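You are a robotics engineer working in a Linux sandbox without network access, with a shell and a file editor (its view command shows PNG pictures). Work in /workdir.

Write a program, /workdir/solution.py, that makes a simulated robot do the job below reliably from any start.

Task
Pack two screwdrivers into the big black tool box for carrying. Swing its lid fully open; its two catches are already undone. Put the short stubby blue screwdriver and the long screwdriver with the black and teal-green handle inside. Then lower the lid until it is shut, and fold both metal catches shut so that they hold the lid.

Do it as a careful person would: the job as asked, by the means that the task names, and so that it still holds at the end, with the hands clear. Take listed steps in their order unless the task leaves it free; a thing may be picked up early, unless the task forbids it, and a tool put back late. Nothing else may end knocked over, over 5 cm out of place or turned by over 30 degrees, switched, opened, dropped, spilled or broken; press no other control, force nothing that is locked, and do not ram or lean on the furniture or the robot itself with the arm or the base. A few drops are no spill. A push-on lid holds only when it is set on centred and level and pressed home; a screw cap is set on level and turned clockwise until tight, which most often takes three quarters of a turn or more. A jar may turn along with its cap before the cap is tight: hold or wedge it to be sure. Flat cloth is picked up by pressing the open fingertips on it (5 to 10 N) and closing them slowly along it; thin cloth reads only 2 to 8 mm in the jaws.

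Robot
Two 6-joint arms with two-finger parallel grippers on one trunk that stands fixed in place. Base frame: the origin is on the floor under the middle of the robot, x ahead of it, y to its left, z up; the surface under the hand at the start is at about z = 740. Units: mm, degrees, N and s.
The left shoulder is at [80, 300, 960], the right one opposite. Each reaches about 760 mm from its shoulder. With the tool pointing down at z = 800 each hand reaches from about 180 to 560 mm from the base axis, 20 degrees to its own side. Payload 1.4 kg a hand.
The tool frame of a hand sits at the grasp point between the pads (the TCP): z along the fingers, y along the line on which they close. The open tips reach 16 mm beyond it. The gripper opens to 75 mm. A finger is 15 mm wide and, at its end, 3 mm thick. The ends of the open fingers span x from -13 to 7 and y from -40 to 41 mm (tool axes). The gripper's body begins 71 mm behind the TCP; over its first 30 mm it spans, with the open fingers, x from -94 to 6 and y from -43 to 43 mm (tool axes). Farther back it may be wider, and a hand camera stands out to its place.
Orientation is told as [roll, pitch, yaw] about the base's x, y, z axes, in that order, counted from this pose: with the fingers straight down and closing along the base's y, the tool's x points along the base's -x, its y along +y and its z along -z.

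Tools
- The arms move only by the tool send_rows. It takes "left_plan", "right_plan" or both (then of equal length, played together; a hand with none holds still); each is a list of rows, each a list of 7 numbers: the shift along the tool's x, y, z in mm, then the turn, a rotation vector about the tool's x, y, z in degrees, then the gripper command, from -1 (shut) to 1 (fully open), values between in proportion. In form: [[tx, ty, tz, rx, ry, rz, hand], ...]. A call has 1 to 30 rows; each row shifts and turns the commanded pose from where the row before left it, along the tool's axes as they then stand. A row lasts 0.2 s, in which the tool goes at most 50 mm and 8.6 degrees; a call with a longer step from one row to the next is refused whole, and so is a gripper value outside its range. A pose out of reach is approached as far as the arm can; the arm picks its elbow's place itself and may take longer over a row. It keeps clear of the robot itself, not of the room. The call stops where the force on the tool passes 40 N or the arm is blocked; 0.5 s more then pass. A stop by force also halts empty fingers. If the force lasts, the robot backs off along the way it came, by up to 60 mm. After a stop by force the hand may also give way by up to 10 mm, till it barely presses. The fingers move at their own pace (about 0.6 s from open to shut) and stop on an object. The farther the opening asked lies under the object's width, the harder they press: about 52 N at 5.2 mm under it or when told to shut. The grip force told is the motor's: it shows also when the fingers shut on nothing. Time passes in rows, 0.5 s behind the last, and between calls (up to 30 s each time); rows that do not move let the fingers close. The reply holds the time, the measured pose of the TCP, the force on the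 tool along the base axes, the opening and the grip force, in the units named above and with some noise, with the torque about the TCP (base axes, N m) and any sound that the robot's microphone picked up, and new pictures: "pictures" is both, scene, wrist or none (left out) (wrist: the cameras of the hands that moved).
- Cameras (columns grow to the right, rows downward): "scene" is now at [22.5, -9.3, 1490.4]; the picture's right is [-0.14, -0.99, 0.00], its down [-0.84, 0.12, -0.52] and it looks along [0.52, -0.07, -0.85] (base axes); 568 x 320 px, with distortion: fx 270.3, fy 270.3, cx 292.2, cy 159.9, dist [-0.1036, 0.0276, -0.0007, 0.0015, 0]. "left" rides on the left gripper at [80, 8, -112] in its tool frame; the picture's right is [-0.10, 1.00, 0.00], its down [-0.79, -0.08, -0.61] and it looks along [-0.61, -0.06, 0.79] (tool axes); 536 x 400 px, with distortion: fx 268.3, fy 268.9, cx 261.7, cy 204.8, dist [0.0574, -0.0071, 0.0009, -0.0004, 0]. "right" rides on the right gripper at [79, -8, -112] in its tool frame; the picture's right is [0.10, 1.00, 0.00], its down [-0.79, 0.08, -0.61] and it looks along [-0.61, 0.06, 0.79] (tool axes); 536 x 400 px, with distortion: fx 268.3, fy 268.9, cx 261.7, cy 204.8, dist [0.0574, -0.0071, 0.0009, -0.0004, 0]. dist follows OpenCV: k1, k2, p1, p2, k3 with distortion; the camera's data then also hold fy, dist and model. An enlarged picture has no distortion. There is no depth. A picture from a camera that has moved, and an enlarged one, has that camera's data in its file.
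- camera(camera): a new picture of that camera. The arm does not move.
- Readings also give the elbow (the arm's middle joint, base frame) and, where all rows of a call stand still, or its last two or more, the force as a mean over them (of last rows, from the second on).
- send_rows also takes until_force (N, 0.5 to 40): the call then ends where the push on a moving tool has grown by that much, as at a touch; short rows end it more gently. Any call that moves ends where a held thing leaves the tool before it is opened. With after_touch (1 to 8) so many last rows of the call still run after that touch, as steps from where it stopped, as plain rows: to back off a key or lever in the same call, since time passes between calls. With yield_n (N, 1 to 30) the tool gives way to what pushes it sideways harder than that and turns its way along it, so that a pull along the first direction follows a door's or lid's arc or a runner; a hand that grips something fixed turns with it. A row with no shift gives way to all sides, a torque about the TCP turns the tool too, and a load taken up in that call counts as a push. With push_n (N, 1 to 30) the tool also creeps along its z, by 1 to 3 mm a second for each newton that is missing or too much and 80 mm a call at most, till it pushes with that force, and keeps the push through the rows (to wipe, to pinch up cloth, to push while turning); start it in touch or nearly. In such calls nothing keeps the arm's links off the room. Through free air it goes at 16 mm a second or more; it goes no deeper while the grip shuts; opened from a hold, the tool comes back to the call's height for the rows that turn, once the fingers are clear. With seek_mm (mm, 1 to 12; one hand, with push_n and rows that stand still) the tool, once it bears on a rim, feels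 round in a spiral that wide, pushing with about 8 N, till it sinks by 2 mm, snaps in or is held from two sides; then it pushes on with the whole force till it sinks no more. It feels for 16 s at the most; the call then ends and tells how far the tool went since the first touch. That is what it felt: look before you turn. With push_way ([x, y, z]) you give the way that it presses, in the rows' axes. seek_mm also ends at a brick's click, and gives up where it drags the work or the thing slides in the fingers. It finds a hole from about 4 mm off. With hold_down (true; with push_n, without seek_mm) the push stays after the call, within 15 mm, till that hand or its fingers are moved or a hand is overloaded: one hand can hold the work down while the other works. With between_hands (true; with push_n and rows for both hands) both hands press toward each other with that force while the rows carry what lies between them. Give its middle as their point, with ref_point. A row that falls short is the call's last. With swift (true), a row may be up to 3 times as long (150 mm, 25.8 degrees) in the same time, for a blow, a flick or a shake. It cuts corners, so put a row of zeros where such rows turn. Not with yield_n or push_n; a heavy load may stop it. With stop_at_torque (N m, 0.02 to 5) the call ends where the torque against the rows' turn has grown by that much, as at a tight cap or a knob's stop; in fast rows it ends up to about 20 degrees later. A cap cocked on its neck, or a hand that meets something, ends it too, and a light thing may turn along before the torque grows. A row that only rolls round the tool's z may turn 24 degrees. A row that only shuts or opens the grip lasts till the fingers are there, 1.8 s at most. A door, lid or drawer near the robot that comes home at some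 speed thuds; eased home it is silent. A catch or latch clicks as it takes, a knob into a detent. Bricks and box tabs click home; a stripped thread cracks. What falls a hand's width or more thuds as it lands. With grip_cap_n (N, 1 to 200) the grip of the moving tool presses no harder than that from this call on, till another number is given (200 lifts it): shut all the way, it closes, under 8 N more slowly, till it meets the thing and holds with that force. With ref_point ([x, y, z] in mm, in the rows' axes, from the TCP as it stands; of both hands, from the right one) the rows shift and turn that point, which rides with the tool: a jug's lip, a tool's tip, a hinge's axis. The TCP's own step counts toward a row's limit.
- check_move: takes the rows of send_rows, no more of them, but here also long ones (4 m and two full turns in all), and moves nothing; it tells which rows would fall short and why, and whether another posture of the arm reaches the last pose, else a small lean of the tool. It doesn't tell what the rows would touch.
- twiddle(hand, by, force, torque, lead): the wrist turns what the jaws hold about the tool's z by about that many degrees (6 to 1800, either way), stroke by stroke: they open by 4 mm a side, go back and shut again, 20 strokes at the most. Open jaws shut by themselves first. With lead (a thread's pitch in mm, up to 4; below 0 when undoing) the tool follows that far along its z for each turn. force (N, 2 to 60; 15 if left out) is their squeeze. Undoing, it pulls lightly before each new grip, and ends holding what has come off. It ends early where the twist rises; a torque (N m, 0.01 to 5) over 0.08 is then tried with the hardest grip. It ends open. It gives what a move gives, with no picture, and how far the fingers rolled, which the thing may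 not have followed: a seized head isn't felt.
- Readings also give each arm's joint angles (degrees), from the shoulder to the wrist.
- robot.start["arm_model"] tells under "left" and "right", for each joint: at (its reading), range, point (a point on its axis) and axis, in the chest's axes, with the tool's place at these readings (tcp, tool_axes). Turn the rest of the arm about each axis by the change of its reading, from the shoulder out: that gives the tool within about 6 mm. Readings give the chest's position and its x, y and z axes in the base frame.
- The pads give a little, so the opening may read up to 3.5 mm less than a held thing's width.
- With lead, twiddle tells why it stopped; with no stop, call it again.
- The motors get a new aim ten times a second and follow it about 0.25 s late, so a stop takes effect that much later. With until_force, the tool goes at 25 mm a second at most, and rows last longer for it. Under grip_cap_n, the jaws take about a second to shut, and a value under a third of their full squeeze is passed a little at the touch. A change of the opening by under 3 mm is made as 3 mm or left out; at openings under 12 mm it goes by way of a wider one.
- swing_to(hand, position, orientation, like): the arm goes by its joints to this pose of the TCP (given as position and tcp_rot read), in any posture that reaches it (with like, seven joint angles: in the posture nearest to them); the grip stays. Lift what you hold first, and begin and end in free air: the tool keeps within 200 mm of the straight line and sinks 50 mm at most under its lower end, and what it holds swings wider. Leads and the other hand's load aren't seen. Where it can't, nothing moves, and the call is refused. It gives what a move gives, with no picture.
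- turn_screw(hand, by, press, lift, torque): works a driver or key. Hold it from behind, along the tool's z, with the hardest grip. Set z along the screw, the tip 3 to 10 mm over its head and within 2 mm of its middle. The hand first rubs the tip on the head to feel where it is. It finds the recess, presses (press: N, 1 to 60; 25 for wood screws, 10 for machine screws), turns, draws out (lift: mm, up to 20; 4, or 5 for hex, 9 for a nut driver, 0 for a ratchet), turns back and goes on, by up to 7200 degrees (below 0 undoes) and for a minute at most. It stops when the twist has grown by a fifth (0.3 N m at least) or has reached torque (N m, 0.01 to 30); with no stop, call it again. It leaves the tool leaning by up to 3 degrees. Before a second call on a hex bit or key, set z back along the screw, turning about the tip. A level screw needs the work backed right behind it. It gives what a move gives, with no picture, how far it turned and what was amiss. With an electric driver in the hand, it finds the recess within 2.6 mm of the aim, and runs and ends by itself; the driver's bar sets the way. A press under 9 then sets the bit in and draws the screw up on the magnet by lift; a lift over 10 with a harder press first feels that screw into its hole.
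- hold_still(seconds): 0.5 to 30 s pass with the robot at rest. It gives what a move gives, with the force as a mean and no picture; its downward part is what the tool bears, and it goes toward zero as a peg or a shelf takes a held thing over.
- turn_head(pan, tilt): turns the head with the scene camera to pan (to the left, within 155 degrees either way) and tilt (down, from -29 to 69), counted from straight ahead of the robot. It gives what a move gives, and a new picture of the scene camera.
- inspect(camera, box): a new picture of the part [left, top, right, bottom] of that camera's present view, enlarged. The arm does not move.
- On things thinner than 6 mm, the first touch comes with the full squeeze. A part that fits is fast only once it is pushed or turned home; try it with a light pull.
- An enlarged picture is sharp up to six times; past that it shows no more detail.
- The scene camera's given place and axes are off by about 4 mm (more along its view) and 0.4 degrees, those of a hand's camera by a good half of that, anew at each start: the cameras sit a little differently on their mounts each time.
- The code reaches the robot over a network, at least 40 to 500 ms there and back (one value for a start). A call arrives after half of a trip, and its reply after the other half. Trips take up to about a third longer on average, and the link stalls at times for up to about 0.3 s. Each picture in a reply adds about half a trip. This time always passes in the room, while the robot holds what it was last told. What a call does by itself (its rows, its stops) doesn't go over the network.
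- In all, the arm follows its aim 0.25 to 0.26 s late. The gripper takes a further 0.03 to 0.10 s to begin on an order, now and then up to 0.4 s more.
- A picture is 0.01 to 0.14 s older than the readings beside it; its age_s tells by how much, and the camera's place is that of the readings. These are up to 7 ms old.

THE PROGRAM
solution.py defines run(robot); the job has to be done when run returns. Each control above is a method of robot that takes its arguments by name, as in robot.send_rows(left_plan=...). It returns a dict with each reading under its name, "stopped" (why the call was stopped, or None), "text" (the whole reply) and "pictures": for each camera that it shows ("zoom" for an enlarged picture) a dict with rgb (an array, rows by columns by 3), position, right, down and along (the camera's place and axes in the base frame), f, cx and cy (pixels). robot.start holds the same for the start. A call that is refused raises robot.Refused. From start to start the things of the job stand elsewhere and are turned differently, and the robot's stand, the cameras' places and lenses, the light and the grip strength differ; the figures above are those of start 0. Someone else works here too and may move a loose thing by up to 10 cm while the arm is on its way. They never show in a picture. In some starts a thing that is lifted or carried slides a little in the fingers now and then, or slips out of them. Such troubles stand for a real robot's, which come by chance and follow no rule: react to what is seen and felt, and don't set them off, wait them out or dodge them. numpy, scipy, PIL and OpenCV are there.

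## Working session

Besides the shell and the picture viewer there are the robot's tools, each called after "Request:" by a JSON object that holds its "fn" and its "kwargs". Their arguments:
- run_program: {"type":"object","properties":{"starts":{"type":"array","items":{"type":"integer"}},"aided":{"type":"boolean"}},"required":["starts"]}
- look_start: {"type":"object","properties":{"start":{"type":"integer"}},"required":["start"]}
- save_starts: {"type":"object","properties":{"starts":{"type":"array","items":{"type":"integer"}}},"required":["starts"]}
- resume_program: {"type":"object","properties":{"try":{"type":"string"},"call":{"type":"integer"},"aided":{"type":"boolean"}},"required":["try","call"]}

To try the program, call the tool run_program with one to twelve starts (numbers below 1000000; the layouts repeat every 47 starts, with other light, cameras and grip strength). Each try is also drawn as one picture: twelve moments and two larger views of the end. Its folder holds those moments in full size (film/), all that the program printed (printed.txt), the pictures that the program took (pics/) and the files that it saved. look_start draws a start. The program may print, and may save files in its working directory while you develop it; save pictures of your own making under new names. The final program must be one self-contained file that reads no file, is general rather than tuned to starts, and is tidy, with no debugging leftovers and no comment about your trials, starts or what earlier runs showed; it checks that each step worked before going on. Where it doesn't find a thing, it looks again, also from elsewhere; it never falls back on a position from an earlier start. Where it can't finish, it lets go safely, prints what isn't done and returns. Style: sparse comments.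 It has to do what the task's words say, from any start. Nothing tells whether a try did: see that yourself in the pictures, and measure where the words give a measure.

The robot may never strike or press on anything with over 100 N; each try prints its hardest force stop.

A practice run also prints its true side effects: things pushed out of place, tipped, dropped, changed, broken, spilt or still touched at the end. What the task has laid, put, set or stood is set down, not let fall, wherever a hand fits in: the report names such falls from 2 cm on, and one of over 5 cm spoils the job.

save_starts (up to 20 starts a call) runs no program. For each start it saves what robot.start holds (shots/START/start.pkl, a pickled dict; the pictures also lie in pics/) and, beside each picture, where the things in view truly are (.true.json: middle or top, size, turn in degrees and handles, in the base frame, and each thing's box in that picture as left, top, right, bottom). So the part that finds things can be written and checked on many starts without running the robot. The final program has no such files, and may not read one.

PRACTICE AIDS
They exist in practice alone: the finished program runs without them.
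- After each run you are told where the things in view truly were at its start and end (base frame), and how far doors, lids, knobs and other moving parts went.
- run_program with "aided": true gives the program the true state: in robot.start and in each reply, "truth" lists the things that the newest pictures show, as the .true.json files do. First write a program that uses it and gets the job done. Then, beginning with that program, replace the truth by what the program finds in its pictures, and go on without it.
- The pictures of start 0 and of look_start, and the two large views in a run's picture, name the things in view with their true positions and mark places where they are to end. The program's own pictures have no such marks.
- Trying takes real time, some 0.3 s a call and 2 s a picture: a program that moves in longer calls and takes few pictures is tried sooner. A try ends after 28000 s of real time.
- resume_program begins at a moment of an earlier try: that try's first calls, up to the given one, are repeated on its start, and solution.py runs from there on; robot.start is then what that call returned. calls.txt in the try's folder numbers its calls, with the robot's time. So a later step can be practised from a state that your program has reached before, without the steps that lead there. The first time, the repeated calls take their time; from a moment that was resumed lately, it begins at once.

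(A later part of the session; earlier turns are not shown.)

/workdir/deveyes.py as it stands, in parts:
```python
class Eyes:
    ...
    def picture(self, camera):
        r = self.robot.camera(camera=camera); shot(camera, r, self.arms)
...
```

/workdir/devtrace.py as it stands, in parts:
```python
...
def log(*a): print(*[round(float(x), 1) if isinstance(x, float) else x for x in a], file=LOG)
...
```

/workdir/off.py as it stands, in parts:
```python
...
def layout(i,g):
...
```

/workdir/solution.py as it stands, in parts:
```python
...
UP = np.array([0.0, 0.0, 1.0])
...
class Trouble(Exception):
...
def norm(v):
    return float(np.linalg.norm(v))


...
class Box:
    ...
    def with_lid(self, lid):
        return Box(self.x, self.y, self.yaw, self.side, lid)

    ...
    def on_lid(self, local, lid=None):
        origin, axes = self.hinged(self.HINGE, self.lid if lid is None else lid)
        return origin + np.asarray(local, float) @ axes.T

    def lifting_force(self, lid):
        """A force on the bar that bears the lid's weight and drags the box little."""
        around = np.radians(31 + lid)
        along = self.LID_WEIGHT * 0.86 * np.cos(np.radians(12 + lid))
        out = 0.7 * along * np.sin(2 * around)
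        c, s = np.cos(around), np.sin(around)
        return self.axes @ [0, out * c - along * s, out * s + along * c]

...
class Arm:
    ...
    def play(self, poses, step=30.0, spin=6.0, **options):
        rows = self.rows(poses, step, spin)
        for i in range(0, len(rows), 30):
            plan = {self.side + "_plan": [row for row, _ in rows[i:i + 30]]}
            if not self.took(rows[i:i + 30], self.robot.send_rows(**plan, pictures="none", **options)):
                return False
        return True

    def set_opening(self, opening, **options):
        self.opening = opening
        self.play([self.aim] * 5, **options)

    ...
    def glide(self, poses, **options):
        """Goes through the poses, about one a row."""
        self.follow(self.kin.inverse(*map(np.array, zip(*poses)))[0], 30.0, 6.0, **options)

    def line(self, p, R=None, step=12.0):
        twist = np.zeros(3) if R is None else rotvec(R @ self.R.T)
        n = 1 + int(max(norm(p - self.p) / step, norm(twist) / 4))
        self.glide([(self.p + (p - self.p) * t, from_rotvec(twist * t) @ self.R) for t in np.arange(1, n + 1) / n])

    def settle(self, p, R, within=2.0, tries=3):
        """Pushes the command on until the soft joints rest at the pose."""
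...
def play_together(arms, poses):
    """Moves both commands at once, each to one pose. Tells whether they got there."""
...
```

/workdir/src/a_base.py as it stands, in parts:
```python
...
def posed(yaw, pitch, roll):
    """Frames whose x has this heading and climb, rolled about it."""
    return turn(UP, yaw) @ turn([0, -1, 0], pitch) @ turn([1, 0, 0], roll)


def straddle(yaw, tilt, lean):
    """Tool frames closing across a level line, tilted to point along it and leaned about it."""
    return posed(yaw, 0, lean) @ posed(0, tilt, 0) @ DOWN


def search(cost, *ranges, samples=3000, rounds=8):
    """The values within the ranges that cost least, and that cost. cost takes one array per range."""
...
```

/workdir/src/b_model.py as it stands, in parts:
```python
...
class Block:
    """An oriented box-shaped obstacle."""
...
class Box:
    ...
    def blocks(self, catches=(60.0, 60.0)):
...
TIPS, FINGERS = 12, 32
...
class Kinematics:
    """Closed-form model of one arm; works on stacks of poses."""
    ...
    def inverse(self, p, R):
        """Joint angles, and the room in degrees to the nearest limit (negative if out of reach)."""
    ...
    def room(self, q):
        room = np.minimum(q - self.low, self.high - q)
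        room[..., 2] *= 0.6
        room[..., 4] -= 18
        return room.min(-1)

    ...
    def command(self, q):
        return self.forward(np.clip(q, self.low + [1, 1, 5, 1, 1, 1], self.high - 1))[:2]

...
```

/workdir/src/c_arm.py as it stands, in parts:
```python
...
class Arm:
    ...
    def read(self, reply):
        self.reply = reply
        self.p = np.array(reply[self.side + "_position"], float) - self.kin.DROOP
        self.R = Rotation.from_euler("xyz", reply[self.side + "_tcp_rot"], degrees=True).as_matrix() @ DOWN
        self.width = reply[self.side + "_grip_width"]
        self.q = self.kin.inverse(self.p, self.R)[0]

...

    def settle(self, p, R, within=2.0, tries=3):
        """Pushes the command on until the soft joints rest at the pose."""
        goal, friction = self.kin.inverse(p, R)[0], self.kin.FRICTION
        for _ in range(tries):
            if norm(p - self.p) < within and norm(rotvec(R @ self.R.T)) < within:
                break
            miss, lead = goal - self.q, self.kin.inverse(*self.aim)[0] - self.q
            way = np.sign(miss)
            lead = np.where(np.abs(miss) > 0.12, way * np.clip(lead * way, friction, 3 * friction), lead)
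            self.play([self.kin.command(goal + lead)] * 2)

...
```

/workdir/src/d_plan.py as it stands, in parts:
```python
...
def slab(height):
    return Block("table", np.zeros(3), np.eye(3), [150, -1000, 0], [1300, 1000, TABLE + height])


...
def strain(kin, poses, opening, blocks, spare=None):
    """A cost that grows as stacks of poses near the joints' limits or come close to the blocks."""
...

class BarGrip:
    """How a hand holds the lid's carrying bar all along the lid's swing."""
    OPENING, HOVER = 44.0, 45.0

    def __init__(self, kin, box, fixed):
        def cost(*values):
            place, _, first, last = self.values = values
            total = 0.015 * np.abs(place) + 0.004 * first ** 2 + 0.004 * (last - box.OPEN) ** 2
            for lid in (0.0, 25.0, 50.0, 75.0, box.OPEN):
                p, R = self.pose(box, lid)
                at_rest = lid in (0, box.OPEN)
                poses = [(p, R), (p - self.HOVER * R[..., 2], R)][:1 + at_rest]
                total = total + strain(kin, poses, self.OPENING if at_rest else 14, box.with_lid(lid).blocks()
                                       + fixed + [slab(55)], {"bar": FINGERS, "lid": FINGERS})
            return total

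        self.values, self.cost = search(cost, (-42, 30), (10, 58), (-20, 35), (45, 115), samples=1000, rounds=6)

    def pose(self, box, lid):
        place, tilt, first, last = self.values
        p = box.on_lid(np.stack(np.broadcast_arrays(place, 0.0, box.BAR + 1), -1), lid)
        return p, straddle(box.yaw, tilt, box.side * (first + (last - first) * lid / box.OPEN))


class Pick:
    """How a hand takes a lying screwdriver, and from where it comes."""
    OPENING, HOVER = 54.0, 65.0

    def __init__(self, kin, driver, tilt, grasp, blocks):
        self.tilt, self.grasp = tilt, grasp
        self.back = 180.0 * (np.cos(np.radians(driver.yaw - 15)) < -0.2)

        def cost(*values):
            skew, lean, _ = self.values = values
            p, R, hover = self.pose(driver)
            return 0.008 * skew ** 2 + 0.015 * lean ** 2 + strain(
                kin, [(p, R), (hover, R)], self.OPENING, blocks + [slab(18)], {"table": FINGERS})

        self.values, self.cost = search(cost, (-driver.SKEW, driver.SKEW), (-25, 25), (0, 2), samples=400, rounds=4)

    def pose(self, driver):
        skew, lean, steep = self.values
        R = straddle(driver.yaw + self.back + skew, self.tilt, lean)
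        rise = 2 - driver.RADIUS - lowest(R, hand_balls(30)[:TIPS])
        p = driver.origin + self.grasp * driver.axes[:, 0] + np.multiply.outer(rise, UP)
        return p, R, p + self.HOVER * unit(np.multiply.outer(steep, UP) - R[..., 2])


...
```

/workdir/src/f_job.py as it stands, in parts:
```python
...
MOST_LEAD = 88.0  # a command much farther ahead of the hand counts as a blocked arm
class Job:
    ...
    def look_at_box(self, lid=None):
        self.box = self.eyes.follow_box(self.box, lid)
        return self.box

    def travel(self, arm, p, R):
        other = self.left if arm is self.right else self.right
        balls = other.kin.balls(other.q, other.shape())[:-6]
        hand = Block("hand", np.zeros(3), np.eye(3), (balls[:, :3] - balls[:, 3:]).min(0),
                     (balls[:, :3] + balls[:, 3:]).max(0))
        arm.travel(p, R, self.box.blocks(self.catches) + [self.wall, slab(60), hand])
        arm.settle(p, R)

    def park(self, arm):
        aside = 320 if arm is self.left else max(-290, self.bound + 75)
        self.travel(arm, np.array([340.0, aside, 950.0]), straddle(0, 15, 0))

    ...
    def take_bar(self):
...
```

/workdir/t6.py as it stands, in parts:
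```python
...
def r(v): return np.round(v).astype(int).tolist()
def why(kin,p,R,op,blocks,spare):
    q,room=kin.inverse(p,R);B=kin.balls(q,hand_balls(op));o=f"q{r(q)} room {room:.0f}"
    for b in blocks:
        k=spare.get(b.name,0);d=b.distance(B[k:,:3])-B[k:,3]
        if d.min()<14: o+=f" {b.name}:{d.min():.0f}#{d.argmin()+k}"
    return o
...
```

```bash
cd /workdir; cat src/f_job.py deveyes.py devtrace.py
```

```text
# ---------------------------------------------------------------- the job

FOLD = [(180, 84), (147, 84), (140, 96), (133, 109), (123, 121), (111, 128)]
FEEL = [(80, 190), (80, Box.TOP)]
BRACE = [(135, 124), (101, 124)]
MOST_LEAD = 88.0  # a command much farther ahead of the hand counts as a blocked arm


class Job:
    def __init__(self, robot):
        self.left, self.right = Arm(robot, "left"), Arm(robot, "right")
        self.eyes = Eyes(robot, (self.left, self.right))
        self.box = self.wall = self.grip = self.let_go_at = None
        self.catches = [Box.CATCH_OPEN] * 2
        self.lying, self.packed = {}, {}

    def survey(self):
        self.box = self.eyes.find_box()
        self.bound = self.eyes.right_bound()
        self.wall = Block("wall", np.zeros(3), np.eye(3), [230, -1000, 0], [1300, self.bound, 1130])
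        self.front_arm, self.back_arm = (self.left, self.right)[::self.box.side]
        self.lying = {kind: self.eyes.find_driver(kind) for kind in (Stubby, Long)}

    def look_at_box(self, lid=None):
        self.box = self.eyes.follow_box(self.box, lid)
        return self.box

    def travel(self, arm, p, R):
        other = self.left if arm is self.right else self.right
        balls = other.kin.balls(other.q, other.shape())[:-6]
        hand = Block("hand", np.zeros(3), np.eye(3), (balls[:, :3] - balls[:, 3:]).min(0),
                     (balls[:, :3] + balls[:, 3:]).max(0))
        arm.travel(p, R, self.box.blocks(self.catches) + [self.wall, slab(60), hand])
        arm.settle(p, R)

    def park(self, arm):
        aside = 320 if arm is self.left else max(-290, self.bound + 75)
        self.travel(arm, np.array([340.0, aside, 950.0]), straddle(0, 15, 0))

    # ------------------------------------------------------------ lid

    def take_bar(self):
        arm = self.back_arm
        self.grip = grip = self.grip or BarGrip(arm.kin, self.box, [self.wall])
        log('grip', grip.cost, grip.values)  # DEV
        arm.set_opening(grip.OPENING)
        p, R = grip.pose(self.box, self.box.lid)
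        self.travel(arm, p - grip.HOVER * R[:, 2], R)
        p, R = grip.pose(self.look_at_box(), self.box.lid)
        arm.line(p - 12 * R[:, 2], R)
        arm.settle(p - 12 * R[:, 2], R)
        arm.line(p, R, 6)
        arm.set_opening(0, grip_cap_n=12)
        if not 9 < arm.width < 22:
            self.leave_bar()
            raise Trouble("the hand missed the lid's bar")

    def leave_bar(self):
        arm = self.back_arm
        arm.play([(arm.p, arm.R)])
        arm.set_opening(self.grip.OPENING - 8, grip_cap_n=200)
        arm.line(arm.p - self.grip.HOVER * arm.R[:, 2])

    def swing_lid(self, goal):
        if abs(self.look_at_box().lid - goal) < 4:
            return
        self.park(self.front_arm)
        self.take_bar()
        arm, box = self.back_arm, self.box
        offset = arm.p - self.grip.pose(box, box.lid)[0]
        log('offset', offset)  # DEV
        way = np.sign(goal - box.lid)
        angles = np.r_[np.arange(box.lid, goal - 12 * way, 2.5 * way), goal + way * np.arange(-12, 3, 0.6)]
        arm.glide([(p + offset, R) for p, R in (self.grip.pose(box, lid) for lid in angles)],
                  forces=[box.lifting_force(lid) for lid in angles])
        arm.glide([(arm.p + t * UP, arm.R) for t in (0, 0, 0, 0)],
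                  forces=[box.lifting_force(goal) * t for t in (0.75, 0.5, 0.25, 0)])
        self.leave_bar()
        if abs(self.look_at_box().lid - goal) > 4:
            raise Trouble(f"the lid stands at {self.box.lid:.0f} degrees")

    # ------------------------------------------------------------ screwdrivers

    def around(self, box, kind):
        """What stands in the way of handling this screwdriver."""
        others = [driver.block(8) for other, driver in {**self.lying, **self.packed}.items() if other is not kind]
        return box.blocks() + [self.wall] + others

    def picks(self, driver, box):
        blocks = self.around(box, type(driver))
        return [Pick(self.right.kin, driver, tilt, grasp, blocks) for tilt in (18, 28, 37, 45) for grasp in driver.GRASPS]

    def plan_put(self, driver, p, R):
        hold = driver.axes.T @ (p - driver.origin), driver.axes.T @ R
        return Put(self.right.kin, self.box, type(driver), hold, self.around(self.box, type(driver)))

    def plan_transfer(self, driver):
        best, least = None, np.inf
        for pick in sorted(self.picks(driver, self.box), key=lambda pick: pick.cost):
            if pick.cost < least:
                cost = pick.cost + self.plan_put(driver, *pick.pose(driver)[:2]).cost
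                best, least = (pick, cost) if cost < least else (best, least)
        return best

    def take(self, kind, choose):
        """Picks a screwdriver off the table and returns its pose as the jaws shut, with the hand's."""
        arm, driver = self.right, self.lying[kind]
        arm.set_opening(Pick.OPENING, grip_cap_n=200)
        for _ in range(4):
            pick = choose(driver)
            log('pick', kind.NAME, pick.cost, pick.tilt, pick.grasp, pick.values)  # DEV
            _, R, hover = pick.pose(driver)
            self.travel(arm, hover, R)
            seen = self.eyes.sight_driver(arm, driver)
            if seen and norm(seen.origin - driver.origin) < 25 and seen.axes[:, 0] @ driver.axes[:, 0] > 0.97:
                break
            driver = self.lying[kind] = self.eyes.find_driver(kind, seen)
        else:
            raise Trouble(f"the {kind.NAME} was not where it had been seen")
        p, R, hover = pick.pose(seen)
        near = p + 0.3 * (hover - p)
        arm.line(near, R)
        arm.settle(near, R)
        arm.line(p, R, 5)
        arm.set_opening(0)
        grasp = arm.p, arm.R
        log('grasp miss', arm.p - p)  # DEV
        if not self.holding():
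            arm.set_opening(Pick.OPENING)
        arm.line(hover + 10 * UP, R)
        self.check_hold(kind)
        arm.load = kind.balls(grasp[1].T @ (seen.origin - grasp[0]), grasp[1].T @ seen.axes) + [0, 0, 0, 6]
        return seen, *grasp

    def holding(self):
        return self.right.opening == 0 and 20 < self.right.width < 42

    def check_hold(self, kind):
        if not self.holding():
            self.right.load = np.zeros((0, 4))
            raise Trouble(f"the {kind.NAME} is not in the hand")

    def set_down(self, kind, p, R, hover):
        arm = self.right
        arm.line(p + 0.25 * (hover - p), R)
        arm.settle(p + 0.25 * (hover - p), R, 3, 1)
        arm.line(p - 8 * UP, R, 5)
        log('put miss', arm.p - p)  # DEV
        held = self.holding()
        arm.load = np.zeros((0, 4))
        arm.set_opening(Put.OPENING)
        arm.line(hover, R)
        if not held:
            raise Trouble(f"the {kind.NAME} slipped from the hand")

    def pack(self, kind):
        self.lying[kind] = self.eyes.find_driver(kind, self.lying[kind])
        put = self.plan_put(*self.take(kind, self.plan_transfer))
        log('put', put.cost, put.values)  # DEV
        _, R, hover, _ = put.pose(self.box)
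        self.travel(self.right, hover, R)
        self.check_hold(kind)
        p, R, hover, laid = put.pose(self.look_at_box(Box.OPEN))
        self.right.settle(hover, R)
        self.set_down(kind, p, R, hover)
        self.packed[kind] = kind(*laid)

    # ------------------------------------------------------------ catches

    def fold_catch(self, k):
        presser, bracer = self.front_arm, self.back_arm
        box = self.look_at_box(0.0)
        blocks = box.blocks(self.catches) + [self.wall, slab(55)]
        spare = {"lid": TIPS, "body": TIPS, f"catch{k}": FINGERS}
        press = Poke(presser.kin, box, Box.CATCHES[k], 1, FEEL + FOLD, blocks, spare)
        brace = Poke(bracer.kin, box, Box.CATCHES[k], -1, BRACE, blocks, spare)
        log('pokes', k, press.cost, press.values, brace.cost, brace.values)  # DEV
        for arm in presser, bracer:
            arm.set_opening(0, grip_cap_n=200)

        above, on_lid = (press.place(box, *point) for point in FEEL)
        self.travel(presser, above, press.R)
        presser.line(on_lid - 18 * UP, press.R, 6)
        rise = presser.p[2] + lowest(presser.R, hand_balls(0)[:4]) - (TABLE + Box.TOP)
        log('rise', presser.side, k, rise, presser.p)  # DEV
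        presser.line(above, press.R)

        self.travel(presser, press.place(box, *FOLD[0]) + rise * UP, press.R)
        self.travel(bracer, brace.place(box, *BRACE[0]), brace.R)
        box = self.look_at_box(0.0)
        self.eyes.picture(presser.side)  # DEV
        clicks = presser.clicks
        bracer.line(brace.place(box, *BRACE[1]), brace.R, 8)
        way = [press.place(box, *point) + rise * UP for point in FOLD]
        presser.glide([(a + t * (b - a), press.R) for a, b in zip(way, way[1:]) for t in (0.33, 0.67, 1)])
        self.eyes.picture(presser.side)  # DEV
        self.squeeze(presser, bracer, clicks)
        play_together((presser, bracer), [(arm.aim[0] + side * 40 * box.front, arm.aim[1])
                                          for arm, side in ((presser, 1), (bracer, -1))])
        self.catches[k] = 0.0
        if presser.clicks == clicks:
            raise Trouble("the catch did not click")

    def squeeze(self, presser, bracer, clicks):
        """Presses the two hands toward each other ever harder until a catch clicks."""
        arms = presser, bracer
        rest = [arm.q for arm in arms]
        line = unit(bracer.p + bracer.R @ TIP - presser.p - presser.R @ TIP)
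        gives = [arm.kin.give(arm.q, TIP, side * line) for arm, side in zip(arms, (1, -1))]
        log('tips', [self.box.local(arm.p + arm.R @ TIP).round() for arm in arms])  # DEV
        for force in np.arange(3, 40, 1.5):
            poses = [arm.kin.command(q + force * give) for arm, q, give in zip(arms, rest, gives)]
            if presser.clicks > clicks or not play_together(arms, poses):
                break
        log('RESULT', presser.clicks > clicks, force - 1.5, [round(norm(arm.aim[0] - arm.p)) for arm in arms], [self.box.local(arm.p + arm.R @ TIP).round() for arm in arms])  # DEV
        play_together(arms, [arm.kin.command(q) for arm, q in zip(arms, rest)])

    def withdraw(self):
        for arm in self.left, self.right:
            self.park(arm)


def run(robot):
    job = Job(robot)
    job.survey()
    job.swing_lid(Box.OPEN)
    job.pack(Stubby)
    job.pack(Long)
    job.swing_lid(0.0)
    job.fold_catch(0)
    job.fold_catch(1)
    job.withdraw()


class Eyes:
    def __init__(self, robot, arms):
        self.robot, self.arms = robot, arms
    def picture(self, camera):
        r = self.robot.camera(camera=camera); shot(camera, r, self.arms)
    def zoom(self, what, points):
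        p = self.wide
        d = np.array(points, float) - p['position']; z = d @ p['along']
        u, v = p['cx'] + p['f'] * (d @ p['right']) / z, p['cy'] + p['f'] * (d @ p['down']) / z
        r = self.robot.inspect(camera='scene', box=[int(max(u.min(), 0)), int(max(v.min(), 0)), int(min(u.max(), 568)), int(min(v.max(), 320))])
        shot(what, r, self.arms)
    def find_box(self):
        r = self.robot.turn_head(pan=0, tilt=52); shot('wide', r, self.arms); self.wide = r['pictures']['scene']
        self.st = TRUTH['stubby screwdriver']['centre']
        return truebox(TRUTH)
    def right_bound(self):
        return self.st[1] - 242
    def follow_box(self, box, lid=None):
        self.zoom('box', box.at([[u, f, h] for u in (-225, 225) for f in (-220, 170) for h in (0, 340 if lid != 0 else 190)]))
        return truebox(TRUTH)
    def find_driver(self, kind, near=None):
        if kind is Stubby or near: self.zoom('drivers', [[x, y, TABLE] for x in (250, 800) for y in (-420, 40)])
        return truedriver(TRUTH, kind)
    def sight_driver(self, arm, driver):
        r = self.robot.camera(camera=arm.side); shot('sight ' + driver.NAME, r, self.arms)
        return truedriver(TRUTH, type(driver))


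import pickle
np.set_printoptions(precision=1, suppress=True, linewidth=200)
LOG = open('log.txt', 'w', buffering=1); DATA = open('data.pkl', 'wb', buffering=0); SHOTS = open('shots.pkl', 'wb', buffering=0)
TRUTH = {}
def log(*a): print(*[round(float(x), 1) if isinstance(x, float) else x for x in a], file=LOG)
def tr(reply):
    TRUTH.update({t['name']: t for t in reply.get('truth', [])})
    return TRUTH
def trace(a, pose):
    r = a.reply; T = tr(r); s = ''
    if 'tool box' in T: s += f" box {T['tool box']['centre'][:2]} {T['tool box']['yaw']}"
    for n in ('tool box lid', 'tool box left catch', 'tool box right catch'):
        if n in T: s += f" {T[n]['now']}"
    for n in ('stubby screwdriver', 'screwdriver'):
        if n in T and a.side == 'right' and norm(T[n]['centre'] - a.p) < 150: s += f" {n[:4]}{np.round(T[n]['centre']).astype(int)}{T[n]['yaw']:.0f}/{T[n]['tilt']}"
    skip = ('left_', 'right_', 'chest', 'head', 'time', 'right joints', 'left joints', 'stops so')
    extra = [l for l in r['text'].split('\n') if not l.startswith(skip)]
    DATA.write(pickle.dumps((a.side, pose[0], pose[1], {k: v for k, v in r.items() if k not in ('pictures',)})))
    log(f"  {a.side[0]} t{r['time_s']} p{np.round(a.p).astype(int)} lag{np.round(a.p-pose[0]).astype(int)} F{np.round(r[a.side+'_ft_force']).astype(int)} w{a.width}{s}", r['stopped'] or '', *extra)
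def shot(what, reply, arms):
    SHOTS.write(pickle.dumps(dict(what=what, pics={k: {**p, 'rgb': cv2.imencode('.png', p['rgb'])[1]} for k, p in reply['pictures'].items()}, truth=dict(tr(reply)), q=[a.q for a in arms], width=[a.width for a in arms], p=[a.p for a in arms], R=[a.R for a in arms])))
def truebox(T):
    c = np.array(T['tool box']['centre']); a = np.array(T['tool box left catch']['pivot']); b = np.array(T['tool box right catch']['pivot'])
    d = (b - a) * np.sign((b - a)[0])
    return Box(c[0], c[1], np.degrees(np.arctan2(d[1], d[0])), 1 if (a + b)[1] / 2 > c[1] else -1, T['tool box lid']['now'])
def truedriver(T, kind):
    t = T['stubby screwdriver' if kind is Stubby else 'screwdriver']
    yaw = (t['yaw'] - 90 + 90) % 180 - 90
    return kind(np.array(t['centre']) - (16 if kind is Stubby else 70) * heading(yaw), turn(UP, yaw))
```

```bash
cd /workdir; cat off.py dbg.py mont.py t5.py t6.py lg.sh x.py; ls runs; ./lg.sh runs/015_start4 170 | tail -40
```

```text
import pickle,json,numpy as np,glob
def lib(*pre):
    g={'trace':lambda *a:None}
    src=''.join(open(f).read() for f in sorted(glob.glob('/workdir/src/*.py')) if not pre or f.split('/')[-1][0] in pre)
    exec(compile(src,'sol','exec'),g); return g
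from dbg import truth
def layout(i,g):
    T=truth(i%47); s=pickle.load(open(f'/workdir/shots/{i%47}/start.pkl','rb'))
    c=np.array(T['tool box']['centre']);a=np.array(T['tool box left catch']['pivot']);b=np.array(T['tool box right catch']['pivot'])
    d=b-a
    if d[0]<0:d=-d
    yaw=np.degrees(np.arctan2(d[1],d[0]));side=1 if (a+b)[1]/2>c[1] else -1
    box=g['Box'](c[0],c[1],yaw,side)
    st=np.array(T['stubby screwdriver']['centre']);lo=np.array(T['screwdriver']['centre'])
    comp=g['Block']('computer',np.array([st[0]-131,st[1]-396,740]),g['turn']([0,0,1],-5.),[-192,-145,0],[192,145,364])
    return s,box,st,lo,comp
def records(path):
    f=open(path,'rb');out=[]
    while True:
        try: out.append(pickle.load(f))
        except EOFError: return out
import json,cv2,numpy as np,glob
def load(f):
    f=f.replace('.png','')
    p=json.load(open(f+'.json'))
    p={k:(np.array(v) if isinstance(v,list) else v) for k,v in p.items()}
    p['rgb']=cv2.imread(f+'.png')[...,::-1].copy()
    return p
def project(p,P):
    P=np.atleast_2d(np.array(P,float));d=P-p['position'];z=d@p['along']
    x=d@p['right']/z;y=d@p['down']/z
    if p.get('dist') is not None:
        k1,k2,p1,p2,k3=p['dist'];r=x*x+y*y;g=1+k1*r+k2*r*r+k3*r**3
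        x,y=x*g+2*p1*x*y+p2*(r+2*x*x),y*g+p1*(r+2*y*y)+2*p2*x*y
    return np.c_[p['cx']+p['f']*x,p['cy']+p.get('fy',p['f'])*y]
def truth(i):
    T={}
    for c in ['scene','left','right']:
        for t in json.load(open(f'shots/{i}/pics/000_{c}.true.json'))['things']: T.setdefault(t['name'],t)
    return T
def draw(p,polys,sc=1,col=(0,255,0),im=None):
    if im is None: im=cv2.resize(p['rgb'][...,::-1],None,fx=sc,fy=sc,interpolation=cv2.INTER_CUBIC)
    for P in polys:
        P=np.array(P,float).reshape(-1,3)
        if len(P)>1: P=np.concatenate([np.linspace(a,b,12) for a,b in zip(P[:-1],P[1:])])
        ok=((P-p['position'])@p['along'])>20
        if not ok.any(): continue
        uv=(project(p,P[ok])+0.5)*sc-0.5
        uv=uv[(np.abs(uv)<5000).all(1)]
        if len(uv)==1: cv2.circle(im,tuple(np.round(uv[0]).astype(int)),3,col,1)
        elif len(uv): cv2.polylines(im,[np.round(uv*16).astype(np.int32)],False,col,1,cv2.LINE_AA,4)
    return im
import sys,cv2,numpy as np
def mont(files,out,cols,scale=1.0,labels=None):
    ims=[cv2.imread(f) if isinstance(f,str) else f for f in files]
    h=max(i.shape[0] for i in ims);w=max(i.shape[1] for i in ims)
    rows=(len(ims)+cols-1)//cols
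    M=np.zeros((rows*h,cols*w,3),np.uint8)
    for k,i in enumerate(ims):
        i=i.copy()
        if labels: cv2.putText(i,str(labels[k]),(4,18),0,0.6,(0,255,255),2)
        M[k//cols*h:k//cols*h+i.shape[0],k%cols*w:k%cols*w+i.shape[1]]=i
    if scale!=1: M=cv2.resize(M,None,fx=scale,fy=scale,interpolation=cv2.INTER_AREA if scale<1 else cv2.INTER_CUBIC)
    cv2.imwrite(out,M)
if __name__=='__main__':
    out=sys.argv[1];cols=int(sys.argv[2]);sc=float(sys.argv[3]);fs=sys.argv[4:]
    mont(fs,out,cols,sc,[f.split('/')[-1][:-4] for f in fs])
from off import *; import sys,time
from t6 import *
for i in map(int,sys.argv[1:]):
    t0=time.time()
    s,box,st,lo,comp=layout(i,g);K={k:Kinematics(s,k) for k in ('left','right')}
    if box.side<0: continue
    wall=Block('wall',np.zeros(3),np.eye(3),[250,-900,0],[1200,st[1]-242,1130])
    hk=K['right' if box.side>0 else 'left'];ck=K['left' if box.side>0 else 'right']
    b=BarGrip(hk,box,[wall]);out=f"{i:2d} s{box.side:+d} bar {b.cost:.0f}{r(b.values)}"
    cg=min(gaps(hk.balls(hk.inverse(*b.pose(box,a))[0],hand_balls(40)),[comp]) for a in (0,50,80,105));out+=f" cg{cg:.0f}"
    ob=box.with_lid(105);d=Stubby(st-[16,0,0],np.eye(3));L=Long(lo-70*heading(4),turn(UP,4))
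    res=[Pick(K['right'],d,tilt,0,ob.blocks()+[wall,L.block(10)]) for tilt in (18,28,37,45)]
    pk=min(res,key=lambda p:p.cost);p,R,hv=pk.pose(d)
    out+=f" f{box.local(st)[1]:.0f} picks {r([p.cost for p in res])} {r(pk.values)} "
    if pk.cost>14: out+=' / '.join(why(K['right'],x,R,54,ob.blocks()+[wall,L.block(10),slab(18)],{'table':FINGERS}).split(']')[1] for x in (p,hv))
    print(out,flush=True)
from off import *; import sys,time
g=lib('a','b','c','d'); globals().update(g)
def r(v): return np.round(v).astype(int).tolist()
def why(kin,p,R,op,blocks,spare):
    q,room=kin.inverse(p,R);B=kin.balls(q,hand_balls(op));o=f"q{r(q)} room {room:.0f}"
    for b in blocks:
        k=spare.get(b.name,0);d=b.distance(B[k:,:3])-B[k:,3]
        if d.min()<14: o+=f" {b.name}:{d.min():.0f}#{d.argmin()+k}"
    return o
if __name__=='__main__':
  for i in map(int,sys.argv[1:]):
    s,box,st,lo,comp=layout(i,g);K={k:Kinematics(s,k) for k in ('left','right')}
    wall=Block('wall',np.zeros(3),np.eye(3),[250,-900,0],[1200,s['right_position'][1]-45,1130])
    hk=K['right' if box.side>0 else 'left']
    b=BarGrip(hk,box,[wall]);print(f"{i:2d} s{box.side:+d} {r([box.x,box.y,box.yaw])} st{st} bar {b.cost:.0f}{r(b.values)}")
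    for a in (0,50,105):
        p,R=b.pose(box,a)
        for hv in (0,45)[:1+(a!=50)]: print('  ',a,hv,why(hk,p-hv*R[:,2],R,44,box.with_lid(a).blocks()+[wall,slab(55)],{'bar':FINGERS,'lid':FINGERS}))
  print(K['right'].low,K['right'].high)
#!/bin/bash
# compact view of a log
cut -c1-${2:-210} $1/log.txt | sed 's/ 60.0 60.0//; s/\.0,/,/g; s/\.0\]/]/g; s/  */ /g'
def run(robot):
    job = Job(robot); job.survey()
    for speed, cap in ((3, 12), (1, 12), (3, 200)):
      for goal in (105, 0):
        job.take_bar(); arm, box = job.back_arm, job.box
        arm.set_opening(0, grip_cap_n=cap)
        offset = arm.p - job.grip.pose(box, box.lid)[0]; way = np.sign(goal - box.lid)
        A = np.arange(box.lid, goal + 2 * way, speed * way); out = ''
        for part in np.array_split(A, 5):
            arm.glide([(p + offset, R) for p, R in (job.grip.pose(box, lid) for lid in part)])
            b = truebox(TRUTH); out += f" [{part[-1]:.0f}:{b.lid:.0f} d{box.local(b.origin)[1]:.0f} t{TRUTH['tool box']['tilt']} F{np.array(arm.reply[arm.side+'_ft_force'])@box.front:.0f},{arm.reply[arm.side+'_ft_force'][2]:.0f}]"
        log('SWING', speed, cap, goal, out, box.local(b.origin)[:2], b.yaw - box.yaw)
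        job.leave_bar()
002_start1
005_start0
005_start4
006_start0
007_start0
008_start0
009_start0
010_start0
011_start0
012_start0
013_start0
014_start0
014_start22
014_start4
015_start4
 r t151.3 p[477 25 906] lag[-1 -3 -2] F[1 2 1] w29.5 box [634, 39] 175.0 105.0 scre[586 13 897]90/93 
 r t152.3 p[481 27 918] lag[-2 -1 -3] F[-7 -6 -3] w29.5 box [634, 39] 175.0 105.0 scre[589 14 912]89/91 
 r t153.4 p[479 25 903] lag[-2 0 -1] F[-8 -8 -3] w29.5 box [634, 39] 175.0 105.0 scre[586 12 892]90/93 
 r t154.4 p[479 24 902] lag[ -3 -1 -14] F[-2 -2 -4] w29.5 box [634, 39] 175.0 105.0 scre[587 13 893]89/93 
 r t155.7 p[479 22 912] lag[ -3 -3 -14] F[-6 -5 -4] w29.5 box [634, 39] 175.0 105.0 scre[587 12 904]89/92 
 r t156.7 p[482 27 909] lag[-2 -1 0] F[2 1 2] w29.5 box [634, 39] 175.0 105.0 scre[590 15 902]89/92 
 r t157.7 p[478 24 900] lag[ -5 -2 -16] F[5 4 0] w29.5 box [634, 39] 175.0 105.0 scre[586 11 890]89/93 
 r t160.3 p[480 22 796] lag[-4 0 2] F[1 0 1] w29.5 box [634, 39] 175.0 105.0 stub[508 95 759]67/90 scre[589 11 788]89/93 
 r t161.3 p[480 20 790] lag[ -9 -5 -17] F[ 1 3 -3] w29.5 box [634, 39] 175.0 105.0 stub[508 95 759]67/90 scre[588 11 781]90/93 
 r t163.7 p[489 26 762] lag[ 4 4 12] F[-3 -2 2] w29.5 box [634, 39] 175.0 105.0 stub[508 95 759]67/90 scre[599 15 760]89/90 
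put miss [ 2. 1.6 -4.5]
 r t165.5 p[487 24 760] lag[2 2 9] F[-2 -1 2] w41.5 box [634, 39] 175.0 105.0 stub[508 95 759]67/90 scre[599 14 760]89/90 
 r t169.1 p[482 25 911] lag[ 2 -1 3] F[-9 -9 -3] w41.5 box [634, 39] 175.0 105.0 
 l t170.4 p[340 322 948] lag[-3 3 -1] F[-3 2 -1] w75.0 box [634, 39] 175.0 105.0 
 l t171.5 p[340 319 950] lag[-2 1 -1] F[-4 1 -2] w75.0 box [634, 39] 175.0 105.0 
grip 1.5 [-25.1 47.5 12. 93.6]
 r t173.1 p[482 25 912] lag[2 0 4] F[-8 -7 -3] w44.5 box [634, 39] 175.0 105.0 
 r t184.6 p[ 587 -79 1248] lag[ 5 2 -4] F[3 1 2] w44.5 box [634, 39] 175.0 105.0 
 r t191.0 p[ 556 -174 943] lag[ 2 -1 5] F[0 0 2] w44.5 box [634, 39] 175.0 105.0 
 r t192.0 p[ 557 -174 944] lag[-2 0 2] F[-3 0 2] w44.5 box [634, 39] 175.0 105.0 
 r t193.6 p[ 584 -154 945] lag[-1 -1 4] F[-4 -1 2] w44.5 box [634, 39] 175.0 105.0 
 r t194.8 p[ 594 -147 947] lag[-1 -2 4] F[-3 -1 3] w44.5 box [634, 39] 175.0 105.0 
 r t198.6 p[ 595 -147 948] lag[ 0 -2 6] F[0 0 1] w13.8 box [634, 39] 175.0 105.0 
offset [ 2.5 -0.5 1.5]
 r t205.3 p[615 -21 981] lag[ -5 -1 -13] F[-2 -2 -3] w13.5 box [634, 39] 175.0 40.8 
 r t211.9 p[623 42 942] lag[ -3 -7 -29] F[-10 -10 -9] w13.5 box [633, 39] 175.0 6.3 
 r t213.7 p[619 49 906] lag[ 6 5 -11] F[ 1 0 -4] w13.2 box [629, 37] 175.0 -0.0 heard: thud
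 r t215.3 p[624 50 928] lag[ 6 2 29] F[-3 -2 4] w13.2 box [629, 37] 175.0 -0.0 
 r t216.1 p[626 51 939] lag[ 2 1 11] F[2 1 1] w13.2 box [629, 37] 175.0 -0.0 
 r t217.9 p[624 50 941] lag[ 1 0 13] F[-7 -4 0] w36.2 box [629, 37] 175.0 -0.0 
 r t219.6 p[588 45 956] lag[ 0 -2 -16] F[13 10 4] w36.2 box [629, 37] 175.0 -0.0 
pokes 0 17.2 [ 71.5 59.9 -110. ] 13.6 [72.6 79.5 49.4]
 l t224.5 p[342 318 951] lag[-1 0 0] F[ 0 0 -1] w0.0 box [629, 37] 175.0 -0.0 
 r t226.3 p[588 45 956] lag[ 0 -3 -17] F[-1 -1 0] w12.5 box [629, 37] 175.0 -0.0 
 l t231.1 p[522 144 943] lag[-2 4 2] F[-5 0 0] w0.0 box [629, 37] 175.0 -0.0 
 l t233.5 p[523 143 900] lag[ 2 1 12] F[-3 0 3] w0.0 box [629, 37] 175.0 -0.0 
rise left 0 -12.7 [522.7 142.9 900. ]
 l t235.3 p[523 143 941] lag[-1 1 -9] F[ 0 0 -2] w0.0 box [629, 37] 175.0 -0.0 
 l t240.1 p[531 242 823] lag[2 0 4] F[ 0 -1 1] w0.0 box [629, 37] 175.0 -0.0 
 r t241.6 p[599 38 966] lag[ 84 140 90] F[-4 -4 -3] w0.0 box [629, 37] 175.0 -0.0 stopped in row 3 (right hand): the held thing left the tool; the comman
```

View /workdir/start0/pics/000_scene.png

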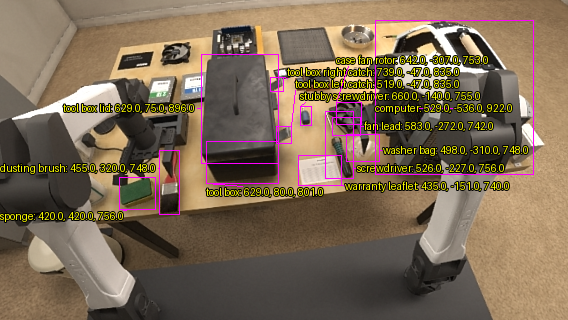

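```bash
cd /workdir; python - <<'E'
import re
def sub(f,a,b):
    s=open(f).read(); assert s.count(a)==1,(f,a,s.count(a)); open(f,'w').write(s.replace(a,b))
sub('src/b_model.py','''        room[..., 2] *= 0.6
''','''        room[..., 2] = np.minimum(room[..., 2], 0.01 * (q[..., 2] - self.straight) ** 2)
''')
sub('src/b_model.py','self.low + [1, 1, 5, 1, 1, 1]','self.low + [1, 1, 10, 1, 1, 1]')
sub('src/d_plan.py','''            place, _, first, last = self.values = values
            total = 0.015 * np.abs(place) + 0.004 * first ** 2 + 0.004 * (last - box.OPEN) ** 2
''','''            place, _, first, last, skew = self.values = values
            total = 0.015 * np.abs(place) + 0.004 * first ** 2 + 0.004 * (last - box.OPEN) ** 2 + 0.006 * skew ** 2
''')
sub('src/d_plan.py','''search(cost, (-42, 30), (10, 58), (-20, 35), (45, 115), samples=1000, rounds=6)''','''search(cost, (-46, 30), (10, 58), (-20, 35), (45, 115), (-22, 22),
                                        samples=1500, rounds=6)''')
sub('src/d_plan.py','''        place, tilt, first, last = self.values
''','''        place, tilt, first, last, skew = self.values
''')
sub('src/d_plan.py','''        return p, straddle(box.yaw, tilt, box.side * (first + (last - first) * lid / box.OPEN))
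''','''        lean = box.side * (first + (last - first) * lid / box.OPEN)
        return p, posed(box.yaw, 0, lean) @ straddle(skew * (1 - lid / box.OPEN), tilt, 0)
''')
sub('src/c_arm.py','within=2.0, tries=3','within=4.0, tries=2')
E
cat > t7.py <<'E'
from off import *; import sys,time
from t6 import *
for i in map(int,sys.argv[1:]):
    s,box,st,lo,comp=layout(i,g);K={k:Kinematics(s,k) for k in ('left','right')}
    wall=Block('wall',np.zeros(3),np.eye(3),[250,-900,0],[1200,st[1]-242,1130])
    hk=K['right' if box.side>0 else 'left'];ck=K['left' if box.side>0 else 'right']
    b=BarGrip(hk,box,[wall]);out=f"{i:2d} s{box.side:+d} {r([box.x,box.y,box.yaw])} bar {b.cost:.0f}{r(b.values)} room"
    for a in (0,50,105):
        out+=f" {hk.inverse(*b.pose(box,a))[1]:.0f}"
    b2=BarGrip(ck,box,[wall]); out+=f" other {b2.cost:.0f}"
    print(out,flush=True)
E
OMP_NUM_THREADS=1 python t7.py $(seq 0 46)
```

```text
 0 s-1 [629, 80, 0] bar 0[0, 47, -1, 99, -1] room 15 43 12 other 40383
 1 s-1 [576, 88, -5] bar 3[30, 48, 3, 100, 3] room 31 38 8 other 50609
 2 s-1 [621, 107, -10] bar 8[15, 46, 1, 64, 2] room 18 15 10 other 87954
 3 s+1 [688, 71, -6] bar 9[-46, 47, 35, 98, 2] room 6 49 17 other 5666
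 4 s+1 [631, 40, -6] bar 2[-41, 47, 13, 92, 2] room 10 61 16 other 5317
 5 s+1 [547, 84, 4] bar 1[1, 47, 7, 93, 0] room 10 57 17 other 4839
 6 s-1 [528, 82, 4] bar 1[13, 48, 2, 91, 1] room 47 51 13 other 20746
 7 s+1 [560, 77, 5] bar 1[-5, 47, 6, 95, 2] room 10 54 16 other 7161
 8 s-1 [636, 33, -4] bar 0[-7, 47, 5, 100, -2] room 11 40 11 other 34227
 9 s+1 [684, 14, 3] bar 3[-46, 47, 20, 99, 2] room 9 40 14 other 25815
10 s+1 [640, 95, -2] bar 11[-46, 46, 26, 62, 2] room 9 41 45 other 3259
11 s+1 [651, 81, 5] bar 4[-46, 46, 25, 100, 2] room 9 45 14 other 11132
12 s-1 [623, 31, 1] bar 1[-13, 46, 4, 97, 0] room 13 48 15 other 21254
13 s+1 [583, 71, 0] bar 1[-15, 47, 9, 93, 5] room 10 58 17 other 4121
14 s-1 [603, 24, -3] bar 0[0, 45, 1, 98, 0] room 11 44 14 other 25005
15 s+1 [520, 77, -4] bar 1[-1, 46, 3, 88, 0] room 10 61 14 other 1414
16 s+1 [631, 123, 3] bar 11[-46, 46, 29, 65, 2] room 9 37 39 other 4153
17 s+1 [600, -6, -7] bar 1[0, 46, 6, 92, 1] room 11 58 16 other 7640
18 s-1 [591, 47, 6] bar 1[3, 42, 1, 94, 0] room 10 50 15 other 14649
19 s+1 [570, 58, -3] bar 1[-6, 47, 8, 92, 1] room 10 62 15 other 3213
20 s-1 [578, 61, 0] bar 1[12, 47, 3, 95, 0] room 30 45 15 other 27742
21 s-1 [576, 9, -1] bar 0[1, 43, 0, 95, -1] room 12 48 15 other 16321
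22 s-1 [547, 137, 0] bar 7[30, 47, -2, 68, 1] room 48 50 12 other 54011
23 s-1 [631, -16, 1] bar 1[-23, 47, 7, 96, -6] room 9 51 17 other 12867
24 s+1 [549, -2, -2] bar 1[2, 41, 1, 92, 1] room 15 51 15 other 10145
25 s-1 [542, 84, 3] bar 1[22, 48, -2, 93, 1] room 42 50 14 other 25378
26 s-1 [542, 85, -1] bar 2[30, 48, 2, 96, 3] room 43 44 12 other 33838
27 s+1 [595, 67, 1] bar 15[-46, 42, 9, 47, 3] room 9 38 43 other 6419
28 s-1 [576, 52, -3] bar 1[18, 48, 0, 97, -1] room 26 44 14 other 30545
29 s-1 [592, 100, 0] bar 1[30, 48, -2, 100, 1] room 22 42 11 other 42018
30 s+1 [629, 36, 3] bar 1[-46, 48, 4, 96, 2] room 11 52 16 other 14038
31 s+1 [613, 1, 6] bar 0[-7, 47, 1, 99, 1] room 10 44 13 other 25136
32 s+1 [603, 101, -8] bar 3[-46, 47, 19, 88, 2] room 9 58 16 other 78
33 s-1 [540, 79, -5] bar 4[30, 48, 7, 98, 3] room 48 39 10 other 41491
34 s-1 [561, 128, 4] bar 2[30, 48, 1, 96, 2] room 42 44 12 other 38245
35 s+1 [586, 66, 0] bar 15[-44, 42, 8, 47, 2] room 10 41 44 other 5416
36 s-1 [628, 82, 1] bar 0[-1, 47, 0, 98, -1] room 16 44 14 other 36950
37 s-1 [570, 126, -6] bar 8[30, 46, 1, 64, -1] room 38 39 11 other 70655
38 s-1 [640, 36, -7] bar 0[-4, 48, 3, 99, -4] room 11 32 12 other 44028
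39 s-1 [545, 149, -1] bar 8[30, 46, 2, 65, -1] room 54 47 11 other 61539
40 s-1 [589, 27, 6] bar 1[2, 46, 0, 93, 0] room 12 56 15 other 11173
41 s-1 [575, 51, 1] bar 1[3, 45, 1, 94, 0] room 26 48 15 other 21775
42 s+1 [595, 55, -9] bar 2[-11, 46, 14, 90, 5] room 10 63 16 other 1024
43 s+1 [521, 50, 11] bar 3[30, 48, -1, 98, 2] room 19 47 15 other 16531
44 s-1 [587, 58, -9] bar 3[29, 48, -1, 100, 2] room 19 36 9 other 50256
45 s-1 [599, 112, 11] bar 1[2, 44, 2, 93, -1] room 24 49 15 other 22473
46 s+1 [537, 35, 6] bar 8[30, 47, 1, 63, 2] room 14 42 28 other 13412
```

```bash
cd /workdir; cat > t8.py <<'E'
from t6 import *
s,box,st,lo,comp=layout(3,g);K={k:Kinematics(s,k) for k in ('left','right')}
wall=Block('wall',np.zeros(3),np.eye(3),[250,-900,0],[1200,st[1]-242,1130])
hk=K['right'];b=BarGrip(hk,box,[wall])
for tilt in (47,52):
 for lean in (10,35):
  for sk in (-20,0,20):
    b.values=(-46,tilt,lean,98,sk);p,R=b.pose(box,0.)
    print(tilt,lean,sk,why(hk,p,R,44,box.blocks(),{'bar':FINGERS,'lid':FINGERS}))
E
OMP_NUM_THREADS=1 python t8.py
```

```text
47 10 -20 q[38, 72, 14, 65, -35, 59] room -152
47 10 0 q[36, 72, 14, 52, -24, 38] room -78
47 10 20 q[34, 73, 14, 43, -9, 20] room -35 lid:6#51
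47 35 -20 q[34, 72, 14, 51, -17, 67] room -47
47 35 0 q[32, 64, 35, 25, -9, 50] room 5
47 35 20 q[30, 57, 55, 3, 4, 34] room 17 lid:-11#51
52 10 -20 q[39, 73, 14, 62, -40, 58] room -135
52 10 0 q[37, 73, 14, 47, -28, 36] room -53 lid:5#51
52 10 20 q[34, 74, 14, 37, -12, 19] room -7 lid:-1#51
52 35 -20 q[35, 73, 14, 49, -23, 68] room -37
52 35 0 q[33, 60, 46, 16, -13, 50] room 10 lid:8#51
52 35 20 q[31, 55, 63, -7, 1, 35] room 24 lid:-22#51
```

```bash
cd /workdir; cat > ed.py <<'E'
def sub(f,a,b):
    s=open(f).read(); assert s.count(a)==1,(f,a,s.count(a)); open(f,'w').write(s.replace(a,b))
def between(f,a,b,new):
    s=open(f).read(); i=s.index(a); j=s.index(b,i) if b else len(s); open(f,'w').write(s[:i]+new+s[j:])
E
python - <<'E'
from ed import *
between('src/d_plan.py','class BarGrip:','class Pick:','''class BarGrip:
    """How a hand holds the lid's carrying bar all along the lid's swing."""
    OPENING, HOVER = 44.0, 55.0

    def __init__(self, kin, box, fixed):
        def cost(*values):
            place, _, first, last = self.values = values
            total = 0.015 * np.abs(place) + 0.004 * first ** 2 + 0.004 * (last - box.OPEN) ** 2
            for lid in (0.0, 25.0, 50.0, 75.0, box.OPEN):
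                p, R, hover = self.pose(box, lid)
                at_rest = lid in (0, box.OPEN)
                total = total + strain(kin, [(p, R), (hover, R)][:1 + at_rest], self.OPENING if at_rest else 14,
                                       box.with_lid(lid).blocks() + fixed + [slab(55)],
                                       {"bar": FINGERS, "lid": FINGERS})
            return total

        self.values, self.cost = search(cost, (-46, 30), (10, 58), (-20, 42), (45, 115), samples=1000, rounds=6)

    def pose(self, box, lid):
        place, tilt, first, last = self.values
        p = box.on_lid(np.stack(np.broadcast_arrays(place, 0.0, box.BAR - 2), -1), lid)
        lean = box.side * (first + (last - first) * lid / box.OPEN)
        return p, straddle(box.yaw, tilt, lean), p - self.HOVER * straddle(box.yaw, 25, lean)[..., 2]


''')
between('src/f_job.py','    def take_bar(self):','    # ------------------------------------------------------------ screwdrivers','''    def take_bar(self):
        arm = self.back_arm
        self.grip = grip = BarGrip(arm.kin, self.box, [self.wall])
        log('grip', grip.cost, grip.values)  # DEV
        arm.set_opening(grip.OPENING)
        p, R, hover = grip.pose(self.box, self.box.lid)
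        self.travel(arm, hover, R)
        p, R, hover = grip.pose(self.look_at_box(), self.box.lid)
        self.eyes.picture(arm.side)  # DEV
        arm.line(p + 0.5 * (hover - p), R)
        arm.line(p, R, 6)
        arm.settle(p, R, 6, 1)
        arm.set_opening(0, grip_cap_n=12)
        if not 9 < arm.width < 22:
            self.leave_bar()
            raise Trouble("the hand missed the lid's bar")

    def leave_bar(self):
        arm = self.back_arm
        arm.set_opening(self.grip.OPENING - 8, grip_cap_n=200)
        p, _, hover = self.grip.pose(self.box, self.box.lid)
        arm.line(arm.p + 1.2 * (hover - p))

    def swing_lid(self, goal):
        if abs(self.look_at_box().lid - goal) < 4:
            return
        self.park(self.front_arm)
        self.take_bar()
        arm, box = self.back_arm, self.box
        offset = arm.p - self.grip.pose(box, box.lid)[0]
        log('offset', offset)  # DEV
        way = np.sign(goal - box.lid)
        angles = np.r_[np.arange(box.lid, goal - 12 * way, 2.5 * way), goal + way * np.arange(-12, 4, 0.6)]
        arm.glide([(p + offset, R) for p, R, _ in (self.grip.pose(box, lid) for lid in angles)],
                  forces=[box.lifting_force(lid) for lid in angles])
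        arm.play([(arm.p, arm.R)], step=3)
        self.box = box.with_lid(goal)
        self.leave_bar()
        if abs(self.look_at_box().lid - goal) > 4:
            raise Trouble(f"the lid stands at {self.box.lid:.0f} degrees")

''')
sub('src/f_job.py','''        for arm in presser, bracer:
            arm.set_opening(0, grip_cap_n=200)

        above''','''        for arm in presser, bracer:
            arm.set_opening(0, grip_cap_n=200)

        above''')
sub('src/f_job.py','on_lid - 18 * UP','on_lid - 32 * UP')
sub('src/f_job.py','FEEL = [(80, 190)','FEEL = [(80, 195)')
sub('src/f_job.py','''    job.swing_lid(0.0)
''','''    job.swing_lid(0.0)
    job.park(job.back_arm)
''')
sub('src/f_job.py','''            if presser.clicks > clicks or not play_together(arms, poses):
''','''            lead = max(norm(p - arm.p) for arm, (p, _) in zip(arms, poses))
            if presser.clicks > clicks or lead > MOST_LEAD or not play_together(arms, poses):
''')
E
cat > mk.sh <<'E'
#!/bin/bash
cd /workdir; cat src/[a-d]*.py devtrace.py deveyes.py src/f_job.py "$@" > solution.py
E
chmod +x mk.sh; ./mk.sh; python -c "import ast;ast.parse(open('solution.py').read())"
```

```text
(no output)
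```

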